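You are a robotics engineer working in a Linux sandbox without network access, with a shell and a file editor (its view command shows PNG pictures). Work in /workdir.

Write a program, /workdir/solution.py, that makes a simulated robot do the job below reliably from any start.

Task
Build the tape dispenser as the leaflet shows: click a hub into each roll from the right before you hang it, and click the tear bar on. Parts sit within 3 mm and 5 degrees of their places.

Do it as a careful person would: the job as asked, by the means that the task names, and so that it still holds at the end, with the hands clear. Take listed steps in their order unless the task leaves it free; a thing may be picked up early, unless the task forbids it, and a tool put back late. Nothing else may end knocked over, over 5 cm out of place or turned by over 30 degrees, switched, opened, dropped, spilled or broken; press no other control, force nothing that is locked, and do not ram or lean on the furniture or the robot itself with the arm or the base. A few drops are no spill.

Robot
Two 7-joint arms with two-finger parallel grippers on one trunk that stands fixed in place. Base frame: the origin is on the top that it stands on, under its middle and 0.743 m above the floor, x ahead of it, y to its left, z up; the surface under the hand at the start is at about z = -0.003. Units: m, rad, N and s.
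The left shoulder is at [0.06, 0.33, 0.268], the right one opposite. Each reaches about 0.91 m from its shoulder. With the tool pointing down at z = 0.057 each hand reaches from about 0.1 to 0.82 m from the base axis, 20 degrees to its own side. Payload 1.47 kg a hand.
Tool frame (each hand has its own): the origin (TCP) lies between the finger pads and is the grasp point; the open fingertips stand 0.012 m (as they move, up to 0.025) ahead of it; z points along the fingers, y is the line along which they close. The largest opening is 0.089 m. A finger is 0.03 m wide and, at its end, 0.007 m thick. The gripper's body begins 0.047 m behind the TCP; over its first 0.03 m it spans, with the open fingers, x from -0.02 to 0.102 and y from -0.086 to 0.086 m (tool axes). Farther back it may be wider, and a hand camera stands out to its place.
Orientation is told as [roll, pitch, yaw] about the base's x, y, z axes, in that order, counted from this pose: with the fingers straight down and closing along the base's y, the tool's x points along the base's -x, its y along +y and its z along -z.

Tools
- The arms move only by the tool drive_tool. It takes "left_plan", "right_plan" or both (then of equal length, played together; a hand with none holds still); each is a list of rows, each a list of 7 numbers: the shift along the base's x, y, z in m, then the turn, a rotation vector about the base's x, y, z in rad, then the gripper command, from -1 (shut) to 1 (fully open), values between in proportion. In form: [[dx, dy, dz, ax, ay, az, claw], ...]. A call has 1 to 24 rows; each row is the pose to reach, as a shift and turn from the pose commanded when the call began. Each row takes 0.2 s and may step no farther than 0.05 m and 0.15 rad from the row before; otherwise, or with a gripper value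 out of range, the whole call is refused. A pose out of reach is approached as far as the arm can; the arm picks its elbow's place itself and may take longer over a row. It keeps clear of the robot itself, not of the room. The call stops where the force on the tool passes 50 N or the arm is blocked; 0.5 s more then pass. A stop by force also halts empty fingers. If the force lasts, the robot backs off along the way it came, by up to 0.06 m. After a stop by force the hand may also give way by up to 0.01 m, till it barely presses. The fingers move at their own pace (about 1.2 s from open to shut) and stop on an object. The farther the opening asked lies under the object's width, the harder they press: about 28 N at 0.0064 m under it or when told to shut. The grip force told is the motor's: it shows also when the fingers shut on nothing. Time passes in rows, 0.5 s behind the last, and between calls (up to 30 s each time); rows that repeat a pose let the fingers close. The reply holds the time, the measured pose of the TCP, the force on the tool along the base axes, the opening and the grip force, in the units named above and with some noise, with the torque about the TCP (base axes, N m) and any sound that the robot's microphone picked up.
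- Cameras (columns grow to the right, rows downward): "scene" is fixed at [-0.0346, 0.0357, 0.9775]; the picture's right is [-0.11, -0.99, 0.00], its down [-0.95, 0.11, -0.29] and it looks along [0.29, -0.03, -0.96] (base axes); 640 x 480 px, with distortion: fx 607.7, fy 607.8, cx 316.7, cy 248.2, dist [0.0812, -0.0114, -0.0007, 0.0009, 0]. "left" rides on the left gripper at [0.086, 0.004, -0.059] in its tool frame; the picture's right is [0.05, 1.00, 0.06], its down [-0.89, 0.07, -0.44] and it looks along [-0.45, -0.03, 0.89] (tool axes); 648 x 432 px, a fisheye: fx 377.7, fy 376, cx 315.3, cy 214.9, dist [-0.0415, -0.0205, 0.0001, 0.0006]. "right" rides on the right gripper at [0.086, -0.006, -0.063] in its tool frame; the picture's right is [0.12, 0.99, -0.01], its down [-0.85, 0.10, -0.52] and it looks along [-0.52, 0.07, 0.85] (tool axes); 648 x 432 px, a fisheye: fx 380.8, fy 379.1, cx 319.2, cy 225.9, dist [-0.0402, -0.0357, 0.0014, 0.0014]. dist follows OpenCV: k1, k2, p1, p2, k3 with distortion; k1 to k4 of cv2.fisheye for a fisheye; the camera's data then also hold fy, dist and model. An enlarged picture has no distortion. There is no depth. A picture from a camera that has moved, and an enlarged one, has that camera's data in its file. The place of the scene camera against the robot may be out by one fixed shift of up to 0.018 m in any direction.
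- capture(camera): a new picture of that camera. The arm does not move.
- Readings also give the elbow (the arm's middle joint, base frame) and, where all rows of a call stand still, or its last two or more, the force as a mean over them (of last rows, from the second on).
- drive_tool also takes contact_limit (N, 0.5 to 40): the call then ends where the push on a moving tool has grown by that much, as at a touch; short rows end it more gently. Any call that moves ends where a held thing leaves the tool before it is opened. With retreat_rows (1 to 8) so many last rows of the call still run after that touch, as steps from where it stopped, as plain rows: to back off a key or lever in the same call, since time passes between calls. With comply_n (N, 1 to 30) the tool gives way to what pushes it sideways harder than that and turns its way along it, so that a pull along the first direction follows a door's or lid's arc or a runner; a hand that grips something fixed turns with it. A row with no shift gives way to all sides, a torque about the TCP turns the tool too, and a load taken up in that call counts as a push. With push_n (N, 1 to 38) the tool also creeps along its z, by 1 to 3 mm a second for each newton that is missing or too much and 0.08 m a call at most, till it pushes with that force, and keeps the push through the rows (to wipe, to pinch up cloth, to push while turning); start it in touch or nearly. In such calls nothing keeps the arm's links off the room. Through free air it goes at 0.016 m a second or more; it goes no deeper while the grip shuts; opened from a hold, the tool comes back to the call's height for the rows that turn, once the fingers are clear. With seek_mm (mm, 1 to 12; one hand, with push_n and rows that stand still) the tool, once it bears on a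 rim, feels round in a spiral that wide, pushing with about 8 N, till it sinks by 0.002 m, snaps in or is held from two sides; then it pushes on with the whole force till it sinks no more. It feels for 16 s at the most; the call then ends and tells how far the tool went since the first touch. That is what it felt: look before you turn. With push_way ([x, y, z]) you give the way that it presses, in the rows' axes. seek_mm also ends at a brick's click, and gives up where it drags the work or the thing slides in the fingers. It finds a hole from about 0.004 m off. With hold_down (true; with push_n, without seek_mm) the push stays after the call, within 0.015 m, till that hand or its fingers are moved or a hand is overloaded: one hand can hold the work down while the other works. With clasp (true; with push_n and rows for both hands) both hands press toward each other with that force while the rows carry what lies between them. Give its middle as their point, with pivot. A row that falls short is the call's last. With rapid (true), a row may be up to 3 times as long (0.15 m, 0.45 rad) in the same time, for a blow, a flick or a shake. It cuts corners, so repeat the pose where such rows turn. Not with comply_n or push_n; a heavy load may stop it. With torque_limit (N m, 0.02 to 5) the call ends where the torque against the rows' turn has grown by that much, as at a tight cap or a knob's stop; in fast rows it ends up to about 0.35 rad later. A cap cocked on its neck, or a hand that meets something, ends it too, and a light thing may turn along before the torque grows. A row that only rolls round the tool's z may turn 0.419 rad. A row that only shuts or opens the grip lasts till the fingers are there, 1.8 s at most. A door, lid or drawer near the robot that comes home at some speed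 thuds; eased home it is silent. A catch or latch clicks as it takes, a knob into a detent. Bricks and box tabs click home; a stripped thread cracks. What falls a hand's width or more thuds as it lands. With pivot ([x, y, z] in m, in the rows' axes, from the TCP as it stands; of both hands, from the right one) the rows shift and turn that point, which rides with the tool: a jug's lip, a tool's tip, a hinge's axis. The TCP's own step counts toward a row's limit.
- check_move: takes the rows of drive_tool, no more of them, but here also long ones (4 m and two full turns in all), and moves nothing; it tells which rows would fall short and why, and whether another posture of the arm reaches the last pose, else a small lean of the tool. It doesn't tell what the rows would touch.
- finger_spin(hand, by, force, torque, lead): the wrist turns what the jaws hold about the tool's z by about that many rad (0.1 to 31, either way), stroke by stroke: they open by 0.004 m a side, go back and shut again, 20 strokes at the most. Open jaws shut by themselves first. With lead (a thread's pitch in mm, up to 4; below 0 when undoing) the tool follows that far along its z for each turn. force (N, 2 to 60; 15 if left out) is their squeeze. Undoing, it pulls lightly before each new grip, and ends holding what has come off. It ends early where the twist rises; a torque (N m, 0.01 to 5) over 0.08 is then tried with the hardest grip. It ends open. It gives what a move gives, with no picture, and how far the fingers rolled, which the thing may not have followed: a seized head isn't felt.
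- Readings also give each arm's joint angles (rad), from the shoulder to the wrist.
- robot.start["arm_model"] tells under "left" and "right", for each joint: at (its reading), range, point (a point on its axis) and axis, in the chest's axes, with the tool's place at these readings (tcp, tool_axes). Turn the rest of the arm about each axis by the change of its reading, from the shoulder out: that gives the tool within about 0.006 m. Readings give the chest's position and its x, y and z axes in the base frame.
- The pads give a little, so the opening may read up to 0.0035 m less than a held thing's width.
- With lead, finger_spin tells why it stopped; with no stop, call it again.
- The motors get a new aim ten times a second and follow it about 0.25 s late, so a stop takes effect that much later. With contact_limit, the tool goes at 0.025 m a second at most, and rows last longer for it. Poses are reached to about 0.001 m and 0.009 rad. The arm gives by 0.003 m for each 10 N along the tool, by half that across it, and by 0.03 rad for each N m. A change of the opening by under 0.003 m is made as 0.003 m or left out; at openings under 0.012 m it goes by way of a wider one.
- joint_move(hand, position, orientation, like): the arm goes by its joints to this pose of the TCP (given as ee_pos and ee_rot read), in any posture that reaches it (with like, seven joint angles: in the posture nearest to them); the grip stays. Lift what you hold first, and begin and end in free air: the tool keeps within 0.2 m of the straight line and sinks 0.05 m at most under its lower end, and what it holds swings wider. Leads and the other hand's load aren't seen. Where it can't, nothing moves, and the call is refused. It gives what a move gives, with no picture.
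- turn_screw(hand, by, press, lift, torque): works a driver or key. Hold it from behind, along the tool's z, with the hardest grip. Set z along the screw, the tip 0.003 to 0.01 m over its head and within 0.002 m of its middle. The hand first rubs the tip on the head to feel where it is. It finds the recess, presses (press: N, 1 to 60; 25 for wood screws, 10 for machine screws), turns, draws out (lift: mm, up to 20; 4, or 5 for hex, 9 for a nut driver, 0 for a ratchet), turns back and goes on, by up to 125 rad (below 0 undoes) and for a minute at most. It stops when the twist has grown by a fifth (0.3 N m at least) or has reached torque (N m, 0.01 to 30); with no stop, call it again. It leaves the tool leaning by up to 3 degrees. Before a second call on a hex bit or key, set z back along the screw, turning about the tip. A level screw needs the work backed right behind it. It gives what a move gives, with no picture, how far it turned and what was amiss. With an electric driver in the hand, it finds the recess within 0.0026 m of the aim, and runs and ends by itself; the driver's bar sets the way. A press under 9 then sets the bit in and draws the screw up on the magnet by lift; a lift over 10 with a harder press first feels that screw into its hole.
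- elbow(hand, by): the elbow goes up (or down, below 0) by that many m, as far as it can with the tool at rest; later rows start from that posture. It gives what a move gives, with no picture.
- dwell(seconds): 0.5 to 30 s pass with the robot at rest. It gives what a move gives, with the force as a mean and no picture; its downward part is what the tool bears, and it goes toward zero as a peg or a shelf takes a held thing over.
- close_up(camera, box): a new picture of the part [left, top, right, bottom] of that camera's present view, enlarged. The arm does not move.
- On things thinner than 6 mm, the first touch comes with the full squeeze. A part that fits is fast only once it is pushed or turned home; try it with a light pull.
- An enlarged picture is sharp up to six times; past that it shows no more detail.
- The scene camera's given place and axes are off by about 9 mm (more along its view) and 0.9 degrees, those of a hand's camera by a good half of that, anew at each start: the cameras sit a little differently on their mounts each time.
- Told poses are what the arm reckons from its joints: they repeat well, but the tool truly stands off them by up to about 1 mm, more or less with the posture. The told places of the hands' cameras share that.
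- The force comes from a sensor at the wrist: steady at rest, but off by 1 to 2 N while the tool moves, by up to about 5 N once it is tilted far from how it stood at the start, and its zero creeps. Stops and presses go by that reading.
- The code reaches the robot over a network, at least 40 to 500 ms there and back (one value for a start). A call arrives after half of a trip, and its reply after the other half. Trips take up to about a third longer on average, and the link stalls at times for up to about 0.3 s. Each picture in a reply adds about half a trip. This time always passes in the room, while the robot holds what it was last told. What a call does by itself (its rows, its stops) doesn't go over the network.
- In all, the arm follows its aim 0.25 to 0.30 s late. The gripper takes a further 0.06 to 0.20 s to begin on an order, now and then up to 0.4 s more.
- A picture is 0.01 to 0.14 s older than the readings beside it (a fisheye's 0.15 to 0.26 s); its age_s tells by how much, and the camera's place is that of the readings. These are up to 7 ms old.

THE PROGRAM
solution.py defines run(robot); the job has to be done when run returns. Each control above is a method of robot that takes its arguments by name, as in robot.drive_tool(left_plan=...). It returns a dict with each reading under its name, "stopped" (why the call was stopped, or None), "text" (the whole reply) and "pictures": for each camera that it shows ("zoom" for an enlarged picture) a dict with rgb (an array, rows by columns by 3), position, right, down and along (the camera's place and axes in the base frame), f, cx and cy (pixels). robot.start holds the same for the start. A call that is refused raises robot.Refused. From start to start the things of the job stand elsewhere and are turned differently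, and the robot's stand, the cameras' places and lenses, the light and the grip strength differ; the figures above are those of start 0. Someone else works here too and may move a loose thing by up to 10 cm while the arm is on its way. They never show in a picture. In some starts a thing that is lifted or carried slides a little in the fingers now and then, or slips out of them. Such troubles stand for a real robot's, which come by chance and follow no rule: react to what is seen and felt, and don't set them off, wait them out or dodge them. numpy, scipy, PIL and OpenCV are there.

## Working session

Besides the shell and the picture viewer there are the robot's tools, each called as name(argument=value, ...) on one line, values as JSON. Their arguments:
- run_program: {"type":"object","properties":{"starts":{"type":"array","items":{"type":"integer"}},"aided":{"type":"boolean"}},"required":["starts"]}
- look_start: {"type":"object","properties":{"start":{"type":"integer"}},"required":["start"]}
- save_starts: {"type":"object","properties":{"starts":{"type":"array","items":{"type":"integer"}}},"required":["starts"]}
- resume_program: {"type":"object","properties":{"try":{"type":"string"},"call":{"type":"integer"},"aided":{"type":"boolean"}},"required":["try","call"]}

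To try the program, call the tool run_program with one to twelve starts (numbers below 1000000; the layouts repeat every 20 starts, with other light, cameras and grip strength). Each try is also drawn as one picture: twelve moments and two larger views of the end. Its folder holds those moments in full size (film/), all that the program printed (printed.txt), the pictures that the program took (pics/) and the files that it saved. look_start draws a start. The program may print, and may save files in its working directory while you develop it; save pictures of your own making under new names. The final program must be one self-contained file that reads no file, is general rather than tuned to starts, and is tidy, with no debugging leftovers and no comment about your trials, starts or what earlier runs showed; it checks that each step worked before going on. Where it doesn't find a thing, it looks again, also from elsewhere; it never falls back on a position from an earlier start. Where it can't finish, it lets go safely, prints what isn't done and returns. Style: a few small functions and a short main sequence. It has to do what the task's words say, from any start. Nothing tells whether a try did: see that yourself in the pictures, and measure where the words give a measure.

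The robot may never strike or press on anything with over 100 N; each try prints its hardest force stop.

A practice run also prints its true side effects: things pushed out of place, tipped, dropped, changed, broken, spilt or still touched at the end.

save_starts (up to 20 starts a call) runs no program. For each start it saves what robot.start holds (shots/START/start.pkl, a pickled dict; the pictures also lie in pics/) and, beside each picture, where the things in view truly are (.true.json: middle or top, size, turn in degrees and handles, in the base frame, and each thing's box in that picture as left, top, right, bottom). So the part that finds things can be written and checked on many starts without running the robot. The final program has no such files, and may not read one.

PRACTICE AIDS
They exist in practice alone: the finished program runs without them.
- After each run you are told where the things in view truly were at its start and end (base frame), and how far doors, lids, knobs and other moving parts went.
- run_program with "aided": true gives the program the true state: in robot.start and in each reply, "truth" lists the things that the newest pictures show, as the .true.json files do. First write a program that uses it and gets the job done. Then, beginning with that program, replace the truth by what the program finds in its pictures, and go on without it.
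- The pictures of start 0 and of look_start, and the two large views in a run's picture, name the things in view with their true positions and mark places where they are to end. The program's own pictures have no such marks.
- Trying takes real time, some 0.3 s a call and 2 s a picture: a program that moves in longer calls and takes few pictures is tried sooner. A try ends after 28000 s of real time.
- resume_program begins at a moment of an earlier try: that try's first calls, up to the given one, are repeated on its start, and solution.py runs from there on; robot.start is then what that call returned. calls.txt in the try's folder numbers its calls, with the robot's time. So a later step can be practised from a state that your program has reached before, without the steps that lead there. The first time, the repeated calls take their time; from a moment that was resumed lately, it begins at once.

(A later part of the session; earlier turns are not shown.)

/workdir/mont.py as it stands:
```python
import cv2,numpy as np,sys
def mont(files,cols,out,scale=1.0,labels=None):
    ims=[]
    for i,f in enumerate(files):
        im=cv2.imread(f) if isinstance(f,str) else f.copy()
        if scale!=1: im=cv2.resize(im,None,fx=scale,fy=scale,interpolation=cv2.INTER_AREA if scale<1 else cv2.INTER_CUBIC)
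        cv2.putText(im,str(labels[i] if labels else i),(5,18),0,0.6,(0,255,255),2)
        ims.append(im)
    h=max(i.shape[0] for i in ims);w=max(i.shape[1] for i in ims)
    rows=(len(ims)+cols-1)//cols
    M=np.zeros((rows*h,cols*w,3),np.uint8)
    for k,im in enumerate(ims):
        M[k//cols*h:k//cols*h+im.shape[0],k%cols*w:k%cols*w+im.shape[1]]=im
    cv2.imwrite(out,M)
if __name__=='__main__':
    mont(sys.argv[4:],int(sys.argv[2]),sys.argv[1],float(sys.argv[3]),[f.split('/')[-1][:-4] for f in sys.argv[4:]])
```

View /workdir/v/a.png

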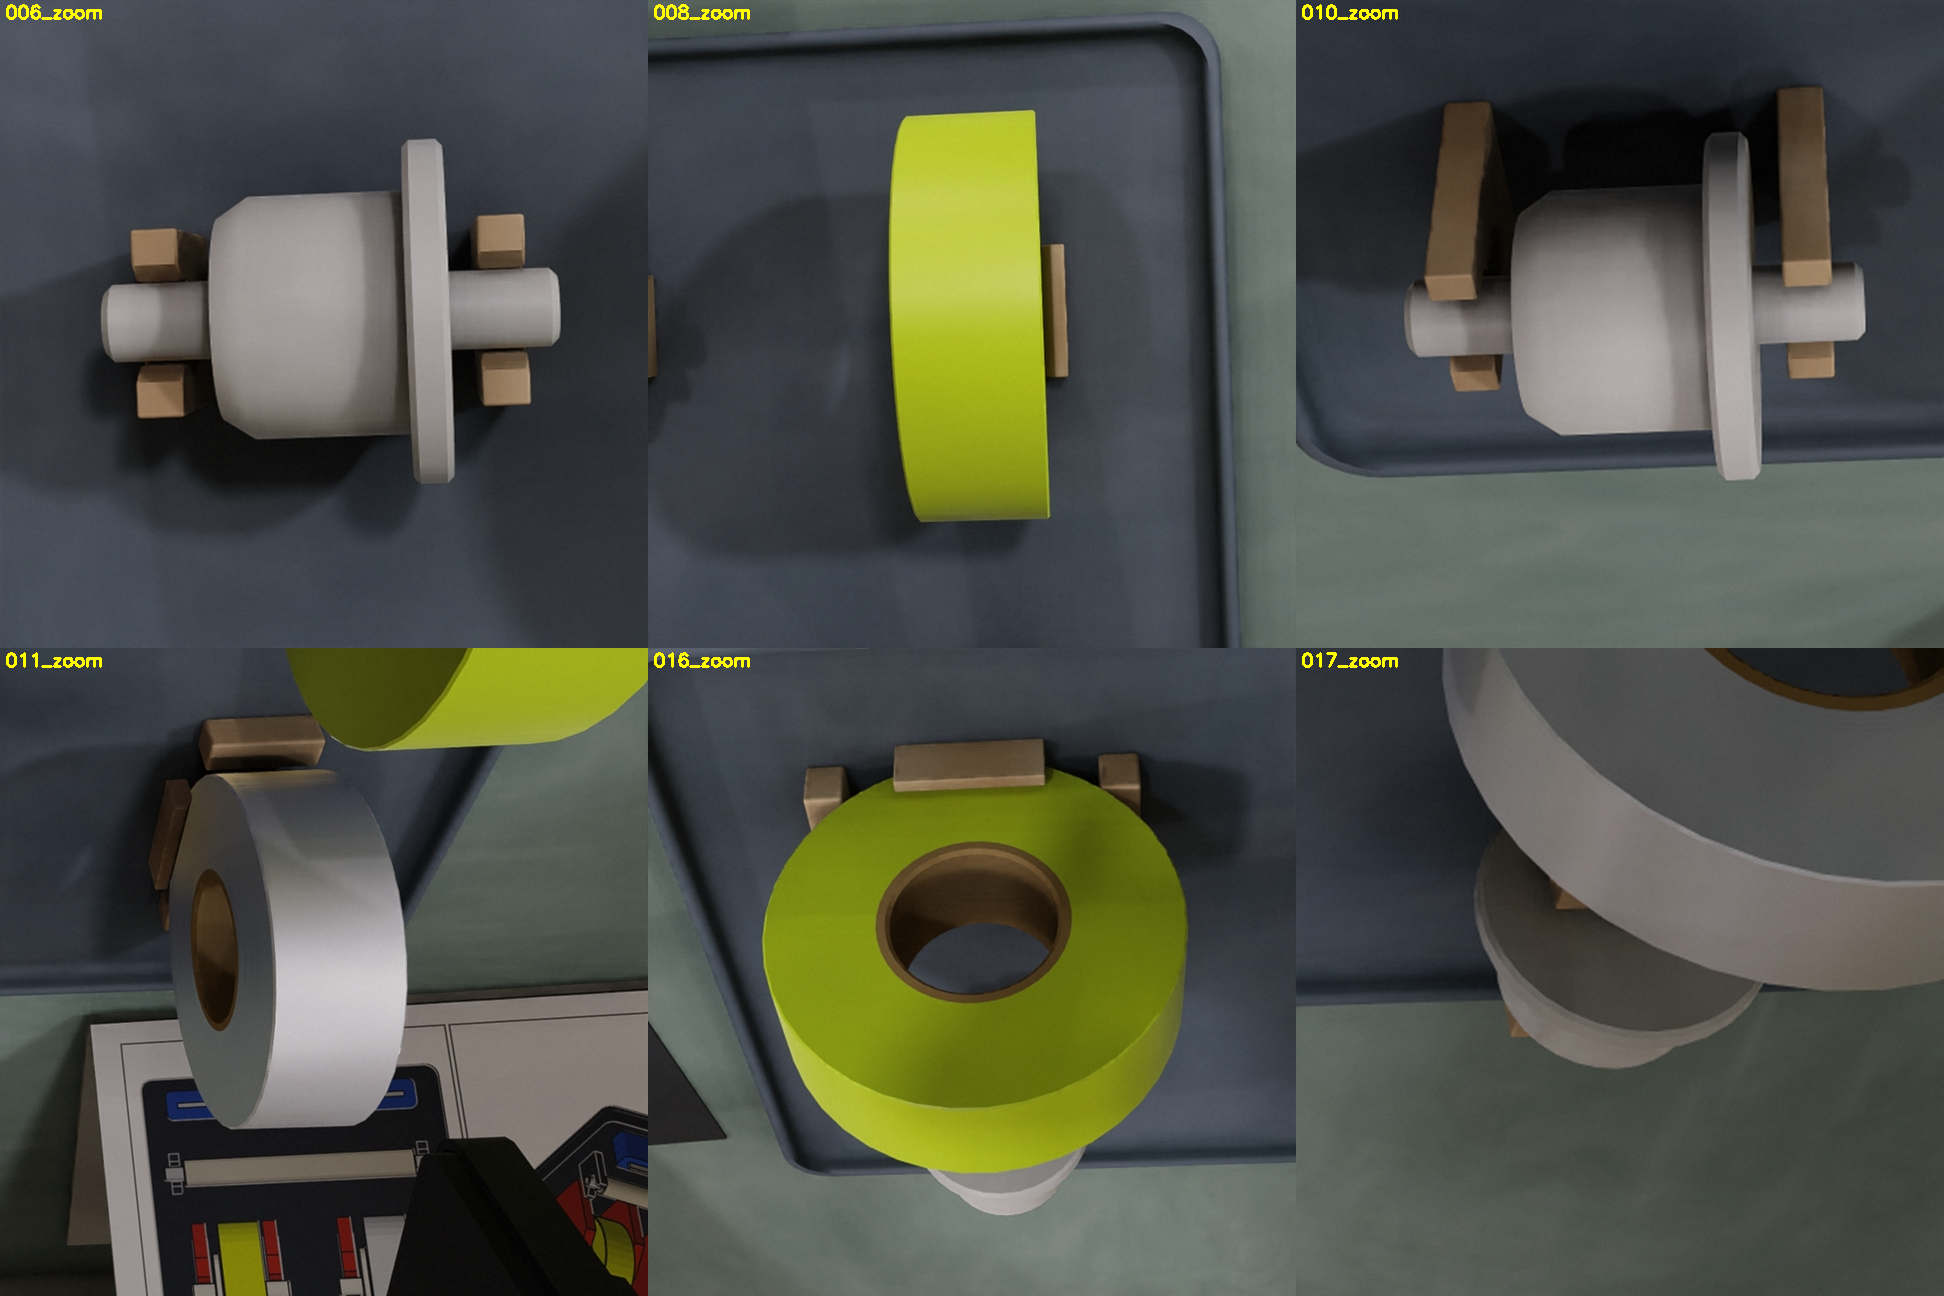

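View /workdir/v/b.png

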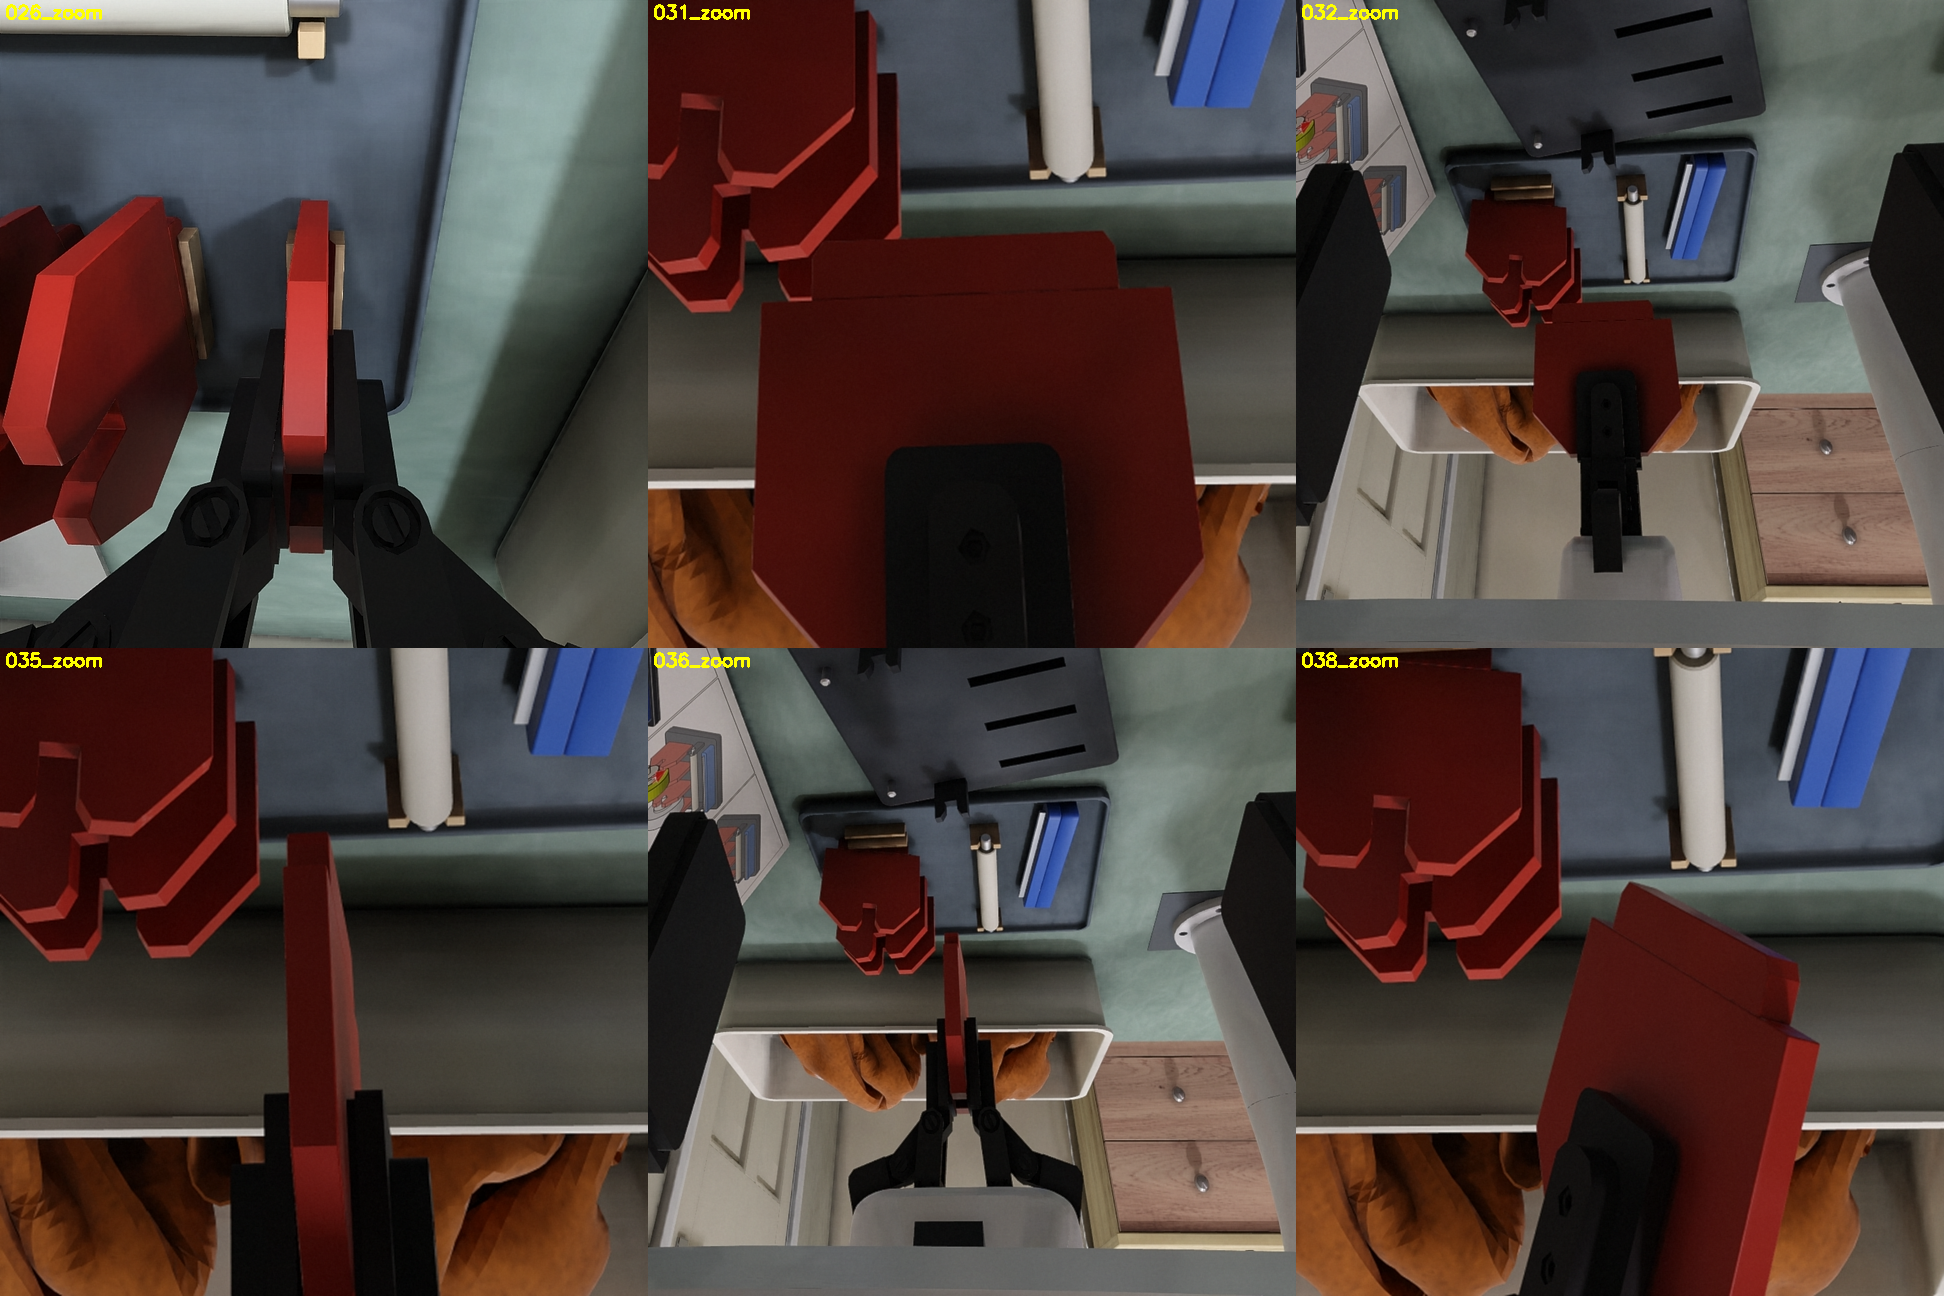

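```bash
cd /workdir; cat > collect.py <<'E'
import numpy as np, cv2, pickle, time
from scipy.spatial.transform import Rotation as Rot
DOWN=np.diag([-1.,1,-1]); X,Y,Z=np.eye(3)
def turn(v): return Rot.from_rotvec(v).as_matrix()
def rotvec(R): return Rot.from_matrix(R).as_rotvec()
def wrap(a): return (a+np.pi)%(2*np.pi)-np.pi
def pose(p=(0,0,0),R=np.eye(3)):
    T=np.eye(4); T[:3,:3]=R; T[:3,3]=p; return T
inv=np.linalg.inv
def lean_yaw(R):
    a=np.cross(-Z,R[:,2]); s=np.linalg.norm(a)
    lean=a/max(s,1e-9)*np.arctan2(s,-R[2,2]); F=turn(-lean)@R
    return lean,np.arctan2(-F[1,0],-F[0,0])
def campose(c): return pose(c['position'],np.c_[c['right'],c['down'],c['along']])
LOG=[]
class Hand:
    def __init__(s,robot,name):
        s.robot,s.name,s.side=robot,name,1 if name=='left' else -1
        s.reply=robot.start; s.claw=1.0; s.lens=robot.start['pictures'][name]
        s.mount=inv(s.pose)@campose(s.lens)
    def read(s,k): return np.array(s.reply[f'{s.name}_{k}'])
    @property
    def pose(s): return pose(s.read('ee_pos'),Rot.from_euler('xyz',s.read('ee_rot')).as_matrix()@DOWN)
    def bearing(s,p): return np.arctan2(p[1]-0.33*s.side,p[0]-0.06)
    def move(s,T,hold=1):
        A=s.pose; l0,y0=lean_yaw(A[:3,:3]); l1,y1=lean_yaw(T[:3,:3])
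        m0=s.bearing(A[:3,3])+s.side*(s.read('joint angles')[6]+np.pi); m1=s.bearing(T[:3,3])+s.side*np.pi
        y0=m0+wrap(y0-m0); y1=m1+wrap(y1-m1); d=T[:3,3]-A[:3,3]
        n=int(max(np.linalg.norm(d)/0.045,(abs(y1-y0)+np.linalg.norm(l1-l0))/0.13))+1
        way=[pose(A[:3,3]+d*k,turn(l0+(l1-l0)*k)@turn(Z*(y0+(y1-y0)*k))@DOWN) for k in np.arange(1,n+1)/n]+[T]*hold
        for i in range(0,len(way),20):
            rows=[[*map(float,W[:3,3]-A[:3,3]),*map(float,rotvec(W[:3,:3]@A[:3,:3].T)),s.claw] for W in way[i:i+20]]
            s.reply=s.robot.drive_tool(**{s.name+'_plan':rows}); A=way[min(i+19,len(way)-1)]
            if s.reply['stopped']: print('STOP',s.reply['stopped']); break
        E=inv(T)@s.pose
        if np.linalg.norm(E[:3,3])>0.002 or np.linalg.norm(rotvec(E[:3,:3]))>0.02: print('short',s.name,T[:3,3].round(2),E[:3,3].round(3),s.read('joint angles'))
    def aim(s,P,dist,yaw,pitch):
        R=turn(Z*yaw)@turn(Y*pitch)@DOWN
        s.move(pose(np.array(P)-R@(s.mount[:3,2]*dist+s.mount[:3,3]),R))
    def shot(s,tag,P=None,rad=None):
        if P is None: box=[60,0,588,432]
        else:
            q=(inv(s.pose@s.mount)@np.r_[P,1])[:3]; r=np.hypot(*q[:2])
            u=np.array([s.lens['cx'],s.lens['cy']])+s.lens['f']*q[:2]/r*np.arctan2(r,q[2]); h=s.lens['f']*np.arctan(rad/np.linalg.norm(q))
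            box=[int(v) for v in np.clip(np.r_[u-h,u+h],0,[648,432]*2)]
        rep=s.robot.close_up(camera=s.name,box=box); c=dict(rep['pictures']['zoom'])
        c['rgb']=cv2.imencode('.png',c['rgb'])[1]
        LOG.append(dict(tag=tag,hand=s.name,pic=c,tool=s.pose,mount=s.mount,width=float(s.read('width')),q=s.read('joint angles'),box=box))
        for t in rep['truth']: TRUTH[(t['name'],tuple(np.round(t['centre'],2)))]=t
TRUTH={}
def th(n): return [t for t in TRUTH.values() if n in t['name']]
def run(robot):
    t0=time.time()
    L,R=Hand(robot,'left'),Hand(robot,'right')
    park=lambda h:h.move(pose([0.33,0.42*h.side,0.3],turn(Z*h.side*np.pi/2)@DOWN))
    park(R)
    for h in (L,R):
        for x,y in((0.42,0.33),(0.24,0.2),(0.40,0.05)):
            h.aim([x,y*h.side,0],0.38,h.side*np.pi/2,0.4); h.shot('survey')
        B=np.array(th('base')[0]['centre'])
        if h is L:
            h.aim([0.5,-0.03,0.1],0.42,0,-0.15); h.shot('leaflet',th('leaflet')[0]['centre'],0.27)
        for k,(dy,pi,d) in enumerate(((0.8,0.0,0.24),(2.2,0.35,0.22),(3.6,-0.1,0.26),(5.0,0.1,0.2))):
            h.aim(B,d,h.bearing(B)+h.side*dy,pi); h.shot('base',B,0.13)
            if k in(0,2):
                b=th('base')[0]; Rb=turn(Z*np.radians(b['yaw']))
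                h.shot('fork',B+Rb@[0.07*h.side,-0.045,0.01],0.05)
        for n in (['side plate','tear bar','guide roller'] if h is L else ['tape hub','silver']):
            P=np.array(th(n)[0]['centre'])
            for dy,pi in((1.3,0.0),(4.4,0.0)):
                h.aim(P,0.22,h.bearing(P)+h.side*dy,pi); h.shot(n,P,0.1 if h is L and n!='side plate' else 0.07)
        park(h)
        for claw in (1,0,-0.6):
            h.claw=claw; h.move(h.pose,6)
            if claw==1:
                for sg in(1,-1): h.shot('finger',(h.pose@[0,0.048*sg,-0.005,1])[:3],0.035)
            h.shot('fingers',(h.pose@[0,0,0,1])[:3],0.055+0.02*claw)
        h.claw=1
    pickle.dump((LOG,list(TRUTH.values())),open('log.pkl','wb'))
    print('real',time.time()-t0)
E
cp collect.py solution.py
```

```text
(no output)
```

run_program(starts=[1,2,6,8,9,11], aided=true)

```text
start 1: the program ran to its end; ended at 140 s after 83 calls; force stops 0; side effects: none; picture: runs/006_start1/film.png
truly, at the start (base frame, m): tape dispenser base middle [0.191, -0.132, 0.018], turned 164.0 degrees; side plate middle [0.392, 0.197, 0.038], turned 83.0 degrees; side plate middle [0.385, 0.123, 0.038], turned 69.0 degrees; side plate middle [0.388, 0.075, 0.038], turned 83.0 degrees; side plate middle [0.389, 0.043, 0.038], turned 83.0 degrees; guide roller middle [0.306, 0.13, 0.016], turned 173.0 degrees; yellow reflective tape roll middle [0.214, -0.323, 0.04], turned -3.0 degrees; silver reflective tape roll middle [0.333, -0.331, 0.04], turned -4.0 degrees; tear bar middle [0.258, 0.136, 0.014], turned 69.0 degrees; tape hub middle [0.327, -0.438, 0.027], turned -4.0 degrees; tape hub middle [0.209, -0.431, 0.027], turned -4.0 degrees; tape dispenser leaflet middle [0.552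, -0.162, 0.126], turned -93.0 degrees; reflective tape tray middle [0.271, -0.383, 0.012], turned -94.0 degrees; dispenser parts tray middle [0.332, 0.127, 0.006], turned -97.0 degrees
truly, at the end (base frame, m): tape dispenser base middle [0.191, -0.132, 0.018], turned 164.0 degrees; side plate middle [0.392, 0.197, 0.038], turned 83.0 degrees; side plate middle [0.385, 0.123, 0.038], turned 69.0 degrees; side plate middle [0.388, 0.075, 0.038], turned 83.0 degrees; side plate middle [0.389, 0.043, 0.038], turned 83.0 degrees; guide roller middle [0.306, 0.13, 0.016], turned 173.0 degrees; yellow reflective tape roll middle [0.214, -0.323, 0.04], turned -3.0 degrees; silver reflective tape roll middle [0.333, -0.331, 0.04], turned -4.0 degrees; tear bar middle [0.258, 0.136, 0.014], turned 69.0 degrees; tape hub middle [0.327, -0.438, 0.027], turned -4.0 degrees; tape hub middle [0.209, -0.431, 0.027], turned -4.0 degrees; small orange t-shirt middle [0.353, 0.45, 0.029], its own corners (two of the hem, then the upper outer ends) [[0.269, 0.446, 0.0], [0.339, 0.455, -0.001], [0.384, 0.34, -0.002], [0.306, 0.531, -0.002]], the middle of its top edge [0.426, 0.413, 0.002], 20% lying open; ironing tub middle [0.435, 0.426, 0.035], turned -98.0 degrees; reflective tape tray middle [0.271, -0.383, 0.012], turned -94.0 degrees; small orange t-shirt middle [0.522, 0.413, 0.029], its own corners (two of the hem, then the upper outer ends) [[0.492, 0.408, -0.001], [0.517, 0.396, -0.001], [0.575, 0.32, -0.002], [0.522, 0.514, -0.001]], the middle of its top edge [0.568, 0.436, -0.001], 20% lying open; tape dispenser leaflet middle [0.552, -0.162, 0.126], turned -93.0 degrees
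real 136.11273169517517

start 2: the program ran to its end; ended at 156 s after 84 calls; force stops 0; side effects: none; picture: runs/006_start2/film.png
truly, at the start (base frame, m): tape dispenser base middle [0.31, -0.039, 0.024], turned 101.0 degrees; side plate middle [0.4, 0.265, 0.043], turned 89.0 degrees; side plate middle [0.399, 0.215, 0.043], turned 89.0 degrees; side plate middle [0.402, 0.184, 0.043], turned 100.0 degrees; side plate middle [0.403, 0.133, 0.043], turned 74.0 degrees; guide roller middle [0.308, 0.192, 0.022], turned -1.0 degrees; silver reflective tape roll middle [0.361, -0.255, 0.046], turned 174.0 degrees; yellow reflective tape roll middle [0.245, -0.243, 0.046], turned 174.0 degrees; tear bar middle [0.257, 0.159, 0.015], turned 82.0 degrees; tape hub middle [0.348, -0.36, 0.033], turned 174.0 degrees; tape hub middle [0.233, -0.347, 0.033], turned 174.0 degrees; tape dispenser leaflet middle [0.56, -0.086, 0.132], turned -93.0 degrees; dispenser parts tray middle [0.333, 0.191, 0.013], turned -91.0 degrees; reflective tape tray middle [0.296, -0.304, 0.018], turned -96.0 degrees
truly, at the end (base frame, m): tape dispenser base middle [0.31, -0.039, 0.024], turned 101.0 degrees; side plate middle [0.4, 0.265, 0.043], turned 89.0 degrees; side plate middle [0.399, 0.215, 0.043], turned 89.0 degrees; side plate middle [0.402, 0.184, 0.043], turned 100.0 degrees; side plate middle [0.403, 0.133, 0.043], turned 74.0 degrees; guide roller middle [0.308, 0.192, 0.022], turned -1.0 degrees; silver reflective tape roll middle [0.361, -0.255, 0.046], turned 174.0 degrees; yellow reflective tape roll middle [0.245, -0.243, 0.046], turned 174.0 degrees; tear bar middle [0.257, 0.159, 0.015], turned 82.0 degrees; tape hub middle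 [0.348, -0.36, 0.033], turned 174.0 degrees; tape hub middle [0.233, -0.347, 0.033], turned 174.0 degrees; small orange t-shirt middle [0.331, 0.529, 0.035], its own corners (two of the hem, then the upper outer ends) [[0.248, 0.52, 0.006], [0.317, 0.533, 0.005], [0.369, 0.422, 0.004], [0.28, 0.607, 0.004]], the middle of its top edge [0.406, 0.497, 0.008], 20% lying open; ironing tub middle [0.415, 0.511, 0.037], turned -94.0 degrees; reflective tape tray middle [0.296, -0.304, 0.018], turned -96.0 degrees; small orange t-shirt middle [0.502, 0.502, 0.035], its own corners (two of the hem, then the upper outer ends) [[0.472, 0.496, 0.005], [0.498, 0.485, 0.005], [0.56, 0.413, 0.004], [0.497, 0.603, 0.005]], the middle of its top edge [0.547, 0.528, 0.005], 20% lying open; dispenser parts tray middle [0.333, 0.191, 0.013], turned -91.0 degrees
real 144.3276195526123

start 6: the program ran to its end; ended at 145 s after 86 calls; force stops 0; side effects: none; picture: runs/006_start6/film.png
truly, at the start (base frame, m): tape dispenser base middle [0.313, 0.081, 0.019], turned -175.0 degrees; side plate middle [0.327, 0.424, 0.037], turned -88.0 degrees; side plate middle [0.327, 0.377, 0.037], turned 91.0 degrees; side plate middle [0.324, 0.35, 0.037], turned 96.0 degrees; side plate middle [0.331, 0.266, 0.037], turned 93.0 degrees; guide roller middle [0.243, 0.353, 0.017], turned 1.0 degrees; silver reflective tape roll middle [0.343, -0.107, 0.039], turned 7.0 degrees; yellow reflective tape roll middle [0.235, -0.12, 0.039], turned 7.0 degrees; tear bar middle [0.192, 0.347, 0.015], turned 103.0 degrees; tape hub middle [0.356, -0.204, 0.027], turned -173.0 degrees; tape hub middle [0.248, -0.217, 0.027], turned -173.0 degrees; tape dispenser leaflet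 middle [0.546, 0.12, 0.129], turned -88.0 degrees; dispenser parts tray middle [0.267, 0.353, 0.008], turned -89.0 degrees; small orange t-shirt middle [0.399, 0.658, 0.032], its own corners (two of the hem, then the upper outer ends) [[0.37, 0.648, 0.002], [0.397, 0.64, 0.002], [0.467, 0.575, 0.002], [0.382, 0.757, 0.002]], the middle of its top edge [0.441, 0.688, 0.003], 20% lying open; reflective tape tray middle [0.296, -0.165, 0.013], turned -83.0 degrees; ironing tub middle [0.311, 0.656, 0.038], turned -88.0 degrees
truly, at the end (base frame, m): tape dispenser base middle [0.313, 0.081, 0.019], turned -175.0 degrees; side plate middle [0.327, 0.424, 0.037], turned -88.0 degrees; side plate middle [0.327, 0.377, 0.037], turned 91.0 degrees; side plate middle [0.324, 0.35, 0.037], turned 96.0 degrees; side plate middle [0.331, 0.266, 0.037], turned 93.0 degrees; guide roller middle [0.243, 0.353, 0.017], turned 1.0 degrees; silver reflective tape roll middle [0.343, -0.107, 0.039], turned 7.0 degrees; yellow reflective tape roll middle [0.235, -0.12, 0.039], turned 7.0 degrees; tear bar middle [0.192, 0.347, 0.015], turned 103.0 degrees; tape hub middle [0.356, -0.204, 0.027], turned -173.0 degrees; tape hub middle [0.248, -0.217, 0.027], turned -173.0 degrees; dispenser parts tray middle [0.267, 0.353, 0.008], turned -89.0 degrees; small orange t-shirt middle [0.399, 0.658, 0.032], its own corners (two of the hem, then the upper outer ends) [[0.37, 0.648, 0.002], [0.397, 0.64, 0.002], [0.467, 0.575, 0.002], [0.382, 0.757, 0.002]], the middle of its top edge [0.441, 0.688, 0.003], 20% lying open; ironing tub middle [0.311, 0.656, 0.038], turned -88.0 degrees; small orange t-shirt middle [0.227, 0.665, 0.032], its own corners (two of the hem, then the upper outer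 ends) [[0.144, 0.647, 0.003], [0.212, 0.668, 0.002], [0.276, 0.562, 0.002], [0.166, 0.736, 0.002]], the middle of its top edge [0.304, 0.641, 0.006], 20% lying open; reflective tape tray middle [0.296, -0.165, 0.013], turned -83.0 degrees
short left [0.18 0.31 0.13] [-0.028 -0.022 -0.004] [ 0.141 -1.435 -0.234  3.156 -0.236  1.41  -1.004]
real 137.53478264808655

start 8: the program ran to its end; ended at 164 s after 84 calls; force stops 0; side effects: none; picture: runs/006_start8/film.png
truly, at the start (base frame, m): tape dispenser base middle [0.337, -0.045, 0.024], turned 114.0 degrees; side plate middle [0.446, 0.288, 0.046], turned 81.0 degrees; side plate middle [0.417, 0.215, 0.046], turned 91.0 degrees; side plate middle [0.43, 0.181, 0.046], turned 82.0 degrees; side plate middle [0.422, 0.128, 0.046], turned 81.0 degrees; guide roller middle [0.337, 0.223, 0.022], turned -9.0 degrees; silver reflective tape roll middle [0.371, -0.254, 0.048], turned 171.0 degrees; yellow reflective tape roll middle [0.247, -0.234, 0.048], turned 171.0 degrees; tear bar middle [0.282, 0.238, 0.021], turned -90.0 degrees; tape hub middle [0.352, -0.366, 0.034], turned 171.0 degrees; tape hub middle [0.228, -0.346, 0.034], turned 171.0 degrees; tape dispenser leaflet middle [0.58, -0.157, 0.131], turned -96.0 degrees; reflective tape tray middle [0.299, -0.303, 0.018], turned -99.0 degrees; dispenser parts tray middle [0.365, 0.219, 0.013], turned -99.0 degrees
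truly, at the end (base frame, m): tape dispenser base middle [0.337, -0.045, 0.024], turned 114.0 degrees; side plate middle [0.446, 0.288, 0.046], turned 81.0 degrees; side plate middle [0.417, 0.215, 0.046], turned 91.0 degrees; side plate middle [0.43, 0.181, 0.046], turned 82.0 degrees; side plate middle [0.422, 0.128, 0.046], turned 81.0 degrees; guide roller middle [0.337, 0.223, 0.022], turned -9.0 degrees; silver reflective tape roll middle [0.371, -0.254, 0.048], turned 171.0 degrees; yellow reflective tape roll middle [0.247, -0.234, 0.048], turned 171.0 degrees; tear bar middle [0.282, 0.238, 0.021], turned -90.0 degrees; tape hub middle [0.352, -0.366, 0.034], turned 171.0 degrees; tape hub middle [0.228, -0.346, 0.034], turned 171.0 degrees; small orange t-shirt middle [0.379, 0.548, 0.034], its own corners (two of the hem, then the upper outer ends) [[0.295, 0.544, 0.005], [0.365, 0.553, 0.004], [0.41, 0.439, 0.004], [0.332, 0.629, 0.004]], the middle of its top edge [0.452, 0.511, 0.008], 20% lying open; reflective tape tray middle [0.299, -0.303, 0.018], turned -99.0 degrees; ironing tub middle [0.461, 0.525, 0.04], turned -98.0 degrees; small orange t-shirt middle [0.548, 0.512, 0.034], its own corners (two of the hem, then the upper outer ends) [[0.518, 0.507, 0.004], [0.543, 0.495, 0.004], [0.601, 0.419, 0.004], [0.548, 0.613, 0.004]], the middle of its top edge [0.594, 0.535, 0.005], 20% lying open; dispenser parts tray middle [0.365, 0.219, 0.013], turned -99.0 degrees
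real 150.52609777450562

start 9: the program ran to its end; ended at 148 s after 82 calls; force stops 0; side effects: none; picture: runs/006_start9/film.png
truly, at the start (base frame, m): tape dispenser base middle [0.193, 0.109, 0.015], turned -149.0 degrees; side plate middle [0.493, 0.305, 0.034], turned 60.0 degrees; side plate middle [0.469, 0.241, 0.034], turned 61.0 degrees; side plate middle [0.444, 0.221, 0.034], turned 60.0 degrees; side plate middle [0.42, 0.179, 0.034], turned 60.0 degrees; guide roller middle [0.381, 0.286, 0.013], turned 150.0 degrees; silver reflective tape roll middle [0.227, -0.133, 0.036], turned -31.0 degrees; yellow reflective tape roll middle [0.13, -0.074, 0.036], turned -31.0 degrees; tear bar middle [0.339, 0.314, 0.011], turned -133.0 degrees; tape hub middle [0.175, -0.22, 0.023], turned -31.0 degrees; tape hub middle [0.079, -0.16, 0.023], turned -31.0 degrees; tape dispenser leaflet middle [0.532, -0.022, 0.124], turned -121.0 degrees; dispenser parts tray middle [0.402, 0.274, 0.004], turned -120.0 degrees; small orange t-shirt middle [0.545, 0.588, 0.027], its own corners (two of the hem, then the upper outer ends) [[0.466, 0.616, -0.002], [0.534, 0.598, -0.003], [0.532, 0.475, -0.004], [0.532, 0.68, -0.004]], the middle of its top edge [0.598, 0.526, 0.0], 20% lying open; ironing tub middle [0.612, 0.535, 0.028], turned -120.0 degrees; small orange t-shirt middle [0.687, 0.489, 0.026], its own corners (two of the hem, then the upper outer ends) [[0.657, 0.496, -0.003], [0.676, 0.476, -0.004], [0.701, 0.384, -0.004], [0.726, 0.583, -0.003]], the middle of its top edge [0.739, 0.493, -0.003], 21% lying open
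truly, at the end (base frame, m): tape dispenser base middle [0.193, 0.109, 0.015], turned -149.0 degrees; side plate middle [0.493, 0.305, 0.034], turned 60.0 degrees; side plate middle [0.469, 0.241, 0.034], turned 61.0 degrees; side plate middle [0.444, 0.221, 0.034], turned 60.0 degrees; side plate middle [0.42, 0.179, 0.034], turned 60.0 degrees; guide roller middle [0.381, 0.286, 0.013], turned 150.0 degrees; silver reflective tape roll middle [0.227, -0.133, 0.036], turned -31.0 degrees; yellow reflective tape roll middle [0.13, -0.074, 0.036], turned -31.0 degrees; tear bar middle [0.339, 0.314, 0.011], turned -133.0 degrees; tape hub middle [0.175, -0.22, 0.023], turned -31.0 degrees; tape hub middle [0.079, -0.16, 0.023], turned -31.0 degrees; reflective tape tray middle [0.151, -0.15, 0.009], turned -121.0 degrees; dispenser parts tray middle [0.402, 0.274, 0.004], turned -120.0 degrees; tape dispenser leaflet middle [0.532, -0.022, 0.124], turned -121.0 degrees; small orange t-shirt middle [0.545, 0.588, 0.027], its own corners (two of the hem, then the upper outer ends) [[0.466, 0.616, -0.002], [0.534, 0.598, -0.003], [0.532, 0.475, -0.004], [0.532, 0.68, -0.004]], the middle of its top edge [0.598, 0.526, 0.0], 20% lying open; ironing tub middle [0.612, 0.535, 0.028], turned -120.0 degrees
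STOP stopped in row 6 (right hand): the arm was blocked (forearm on something outside); the commanded pose is now the measured one
short right [ 0.33 -0.42  0.3 ] [0.231 0.036 0.011] [ 0.377 -0.487  0.044  2.323  0.024  1.302 -2.18 ]
short right [ 0.41 -0.32  0.28] [ 0.01  -0.003  0.004] [ 0.126 -0.435 -0.246  2.325  0.267  1.271 -1.813]
short right [ 0.23 -0.19  0.28] [-0.01   0.003 -0.003] [ 0.141 -1.112  0.007  2.74   0.445  1.473 -1.398]
STOP stopped in row 18 (right hand): the arm was blocked (upper arm on something outside); the commanded pose is now the measured one
short right [ 0.15 -0.2   0.14] [0.042 0.114 0.01 ] [ 1.124 -0.595  0.065  2.854 -0.007  0.888 -0.178]
STOP stopped in row 2 (right hand): the arm was blocked (upper arm on something outside); the commanded pose is now the measured one
short right [ 0.2  -0.23  0.14] [-0.102 -0.111  0.012] [ 1.114 -0.595  0.07   2.857  0.     0.895 -0.147]
STOP stopped in row 3 (right hand): the arm was blocked (upper arm on something outside); the commanded pose is now the measured one
short right [ 0.2  -0.12  0.16] [0.037 0.015 0.026] [ 1.121 -0.595  0.051  2.859 -0.014  0.901 -0.215]
STOP stopped in row 3 (right hand): the arm was blocked (upper arm on something outside); the commanded pose is now the measured one
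short right [ 0.26 -0.14  0.16] [-0.096 -0.013  0.026] [ 1.087e+00 -5.970e-01  6.100e-02  2.861e+00 -2.000e-03  9.040e-01
 -1.410e-01]
STOP stopped in row 2 (right hand): the arm was blocked (upper arm on something outside); the commanded pose is now the measured one
short right [ 0.33 -0.42  0.3 ] [ 0.323 -0.156  0.169] [ 1.086 -0.595  0.058  2.861 -0.003  0.911 -0.148]
real 142.92525553703308

start 11: the program ran to its end; ended at 162 s after 84 calls; force stops 0; side effects: none; picture: runs/006_start11/film.png
truly, at the start (base frame, m): tape dispenser base middle [0.266, -0.099, 0.022], turned 10.0 degrees; side plate middle [0.371, 0.226, 0.042], turned 93.0 degrees; side plate middle [0.376, 0.199, 0.042], turned 91.0 degrees; side plate middle [0.367, 0.128, 0.042], turned 102.0 degrees; side plate middle [0.377, 0.097, 0.042], turned 91.0 degrees; guide roller middle [0.284, 0.172, 0.02], turned -179.0 degrees; silver reflective tape roll middle [0.431, -0.243, 0.044], turned -170.0 degrees; yellow reflective tape roll middle [0.313, -0.263, 0.044], turned 10.0 degrees; tear bar middle [0.234, 0.175, 0.018], turned 85.0 degrees; tape hub middle [0.449, -0.349, 0.031], turned -170.0 degrees; tape hub middle [0.333, -0.368, 0.031], turned -170.0 degrees; tape dispenser leaflet middle [0.612, -0.011, 0.13], turned -83.0 degrees; reflective tape tray middle [0.382, -0.308, 0.016], turned -80.0 degrees; dispenser parts tray middle [0.31, 0.172, 0.011], turned -89.0 degrees
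truly, at the end (base frame, m): tape dispenser base middle [0.266, -0.099, 0.022], turned 10.0 degrees; side plate middle [0.371, 0.226, 0.042], turned 93.0 degrees; side plate middle [0.376, 0.199, 0.042], turned 91.0 degrees; side plate middle [0.367, 0.128, 0.042], turned 102.0 degrees; side plate middle [0.377, 0.097, 0.042], turned 91.0 degrees; guide roller middle [0.284, 0.172, 0.02], turned -179.0 degrees; silver reflective tape roll middle [0.431, -0.243, 0.044], turned -170.0 degrees; yellow reflective tape roll middle [0.313, -0.263, 0.044], turned 10.0 degrees; tear bar middle [0.234, 0.175, 0.018], turned 85.0 degrees; tape hub middle [0.449, -0.349, 0.031], turned -170.0 degrees; tape hub middle [0.333, -0.368, 0.031], turned -170.0 degrees; small orange t-shirt middle [0.243, 0.515, 0.033], its own corners (two of the hem, then the upper outer ends) [[0.163, 0.489, 0.004], [0.228, 0.516, 0.003], [0.302, 0.418, 0.003], [0.177, 0.581, 0.003]], the middle of its top edge [0.323, 0.499, 0.007], 20% lying open; ironing tub middle [0.328, 0.514, 0.041], turned -83.0 degrees; small orange t-shirt middle [0.416, 0.524, 0.033], its own corners (two of the hem, then the upper outer ends) [[0.388, 0.511, 0.003], [0.416, 0.506, 0.003], [0.491, 0.449, 0.003], [0.39, 0.622, 0.003]], the middle of its top edge [0.455, 0.558, 0.004], 20% lying open; reflective tape tray middle [0.382, -0.308, 0.016], turned -80.0 degrees; dispenser parts tray middle [0.31, 0.172, 0.011], turned -89.0 degrees
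real 146.99761319160461
```

```bash
cd /workdir; ls runs/006_start9 runs/006_start9/film; python3 mont.py v/a.png 4 0.7 runs/006_start9/film/{00,02,11}*.png $(ls runs/006_start9/pics/*zoom.png | sed -n '1p;2p;4p;22p;23p')
```

```text
runs/006_start9:
calls.txt
film
film.png
log.pkl
pics
printed.txt
solution.py

runs/006_start9/film:
00_0s.png
01_13s.png
02_24s.png
03_36s.png
04_52s.png
05_66s.png
06_73s.png
07_88s.png
08_103s.png
09_122s.png
10_140s.png
11_148s.png
```

View /workdir/v/a.png

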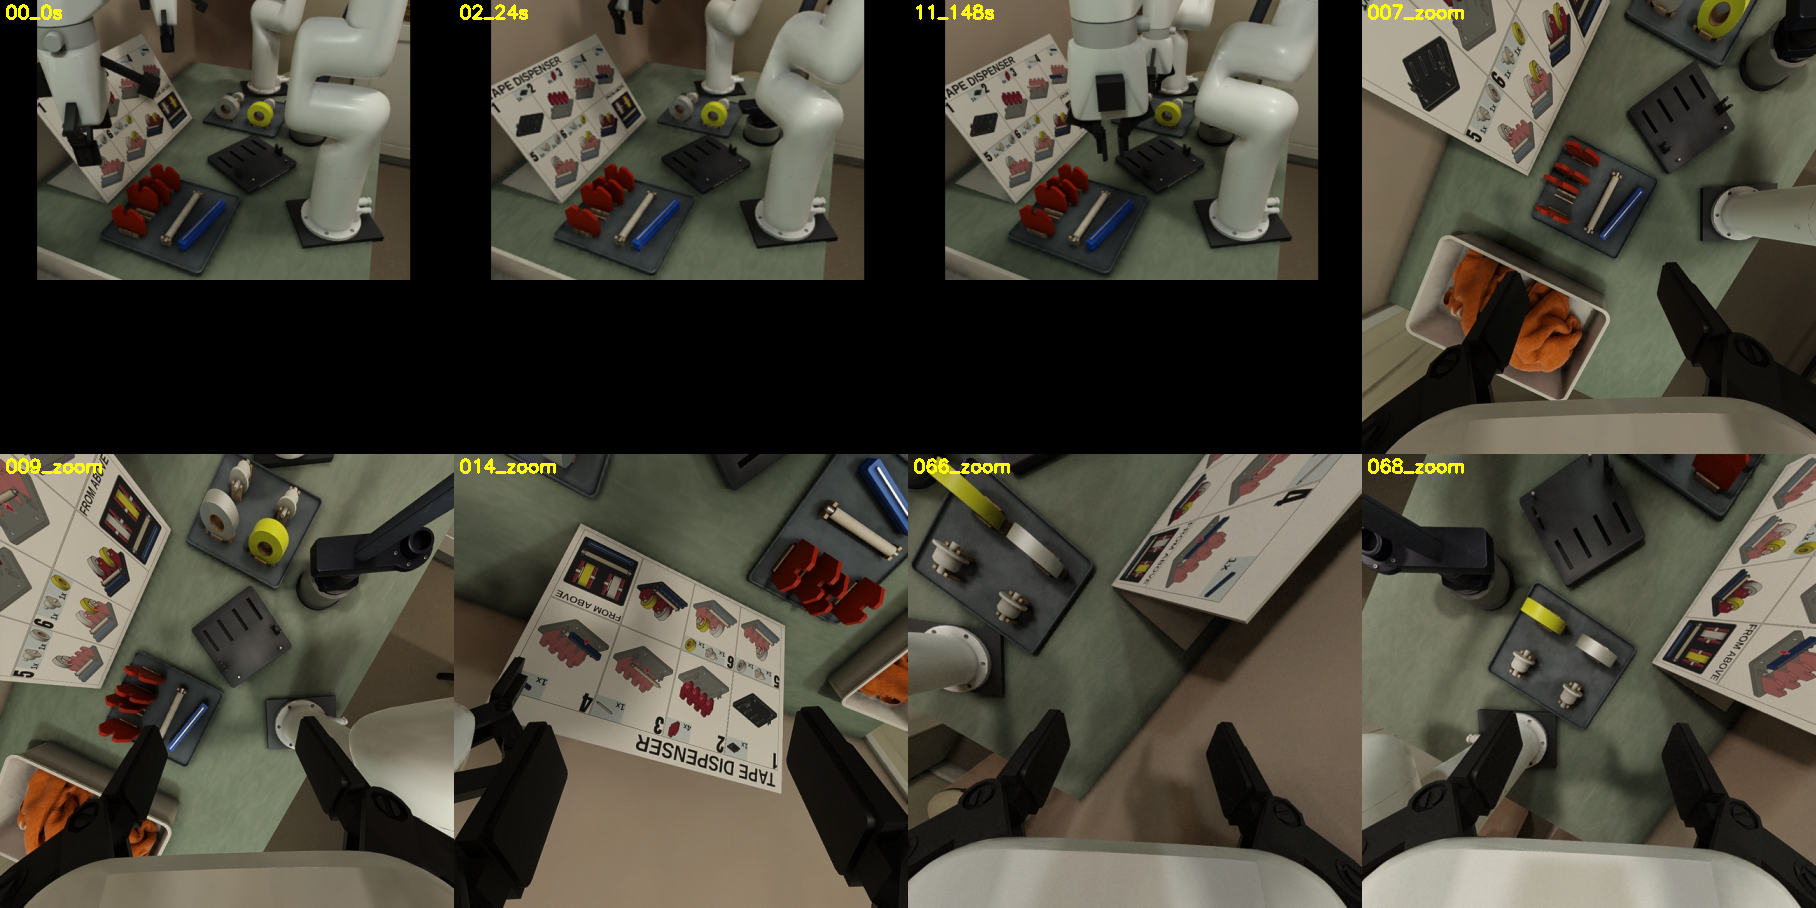

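```bash
cd /workdir; cat > dat.py <<'E'
import pickle,cv2,numpy as np,glob
def load(run):
    L,T=pickle.load(open(f'runs/{run}/log.pkl','rb'))
    for e in L: e['pic']['rgb']=cv2.imdecode(e['pic']['rgb'],1)
    return L,T
E
python3 - <<'E'
from dat import *; from mont import mont
L,T=load('006_start11')
print([(i,e['tag'],e['hand'][0],e['pic']['f']) for i,e in enumerate(L)])
ix=[4,5,8,15,17,18]
mont([L[i]['pic']['rgb'][...,::-1] if i<10 else (255*(L[i]['pic']['rgb'][...,::-1]/255)**0.5).astype(np.uint8) for i in ix],3,'v/a.png',1,ix)
E
```

```text
[(0, 'survey', 'l', 275.7), (1, 'survey', 'l', 275.7), (2, 'survey', 'l', 275.7), (3, 'leaflet', 'l', 463.7), (4, 'base', 'l', 507.9), (5, 'fork', 'l', 1590.4), (6, 'base', 'l', 443.9), (7, 'base', 'l', 566.1), (8, 'fork', 'l', 1181.1), (9, 'base', 'l', 385.2), (10, 'side plate', 'l', 965.7), (11, 'side plate', 'l', 963.1), (12, 'tear bar', 'l', 637.0), (13, 'tear bar', 'l', 640.1), (14, 'guide roller', 'l', 635.3), (15, 'guide roller', 'l', 639.2), (16, 'finger', 'l', 640.6), (17, 'finger', 'l', 586.7), (18, 'fingers', 'l', 383.9), (19, 'fingers', 'l', 550.3), (20, 'fingers', 'l', 722.0), (21, 'survey', 'r', 288.7), (22, 'survey', 'r', 288.7), (23, 'survey', 'r', 288.7), (24, 'base', 'r', 523.6), (25, 'fork', 'r', 1134.0), (26, 'base', 'r', 465.5), (27, 'base', 'r', 580.8), (28, 'fork', 'r', 1786.2), (29, 'base', 'r', 405.5), (30, 'tape hub', 'r', 973.4), (31, 'tape hub', 'r', 973.4), (32, 'silver', 'r', 973.4), (33, 'silver', 'r', 978.0), (34, 'finger', 'r', 736.6), (35, 'finger', 'r', 321.5), (36, 'fingers', 'r', 352.3), (37, 'fingers', 'r', 507.5), (38, 'fingers', 'r', 664.4)]
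```

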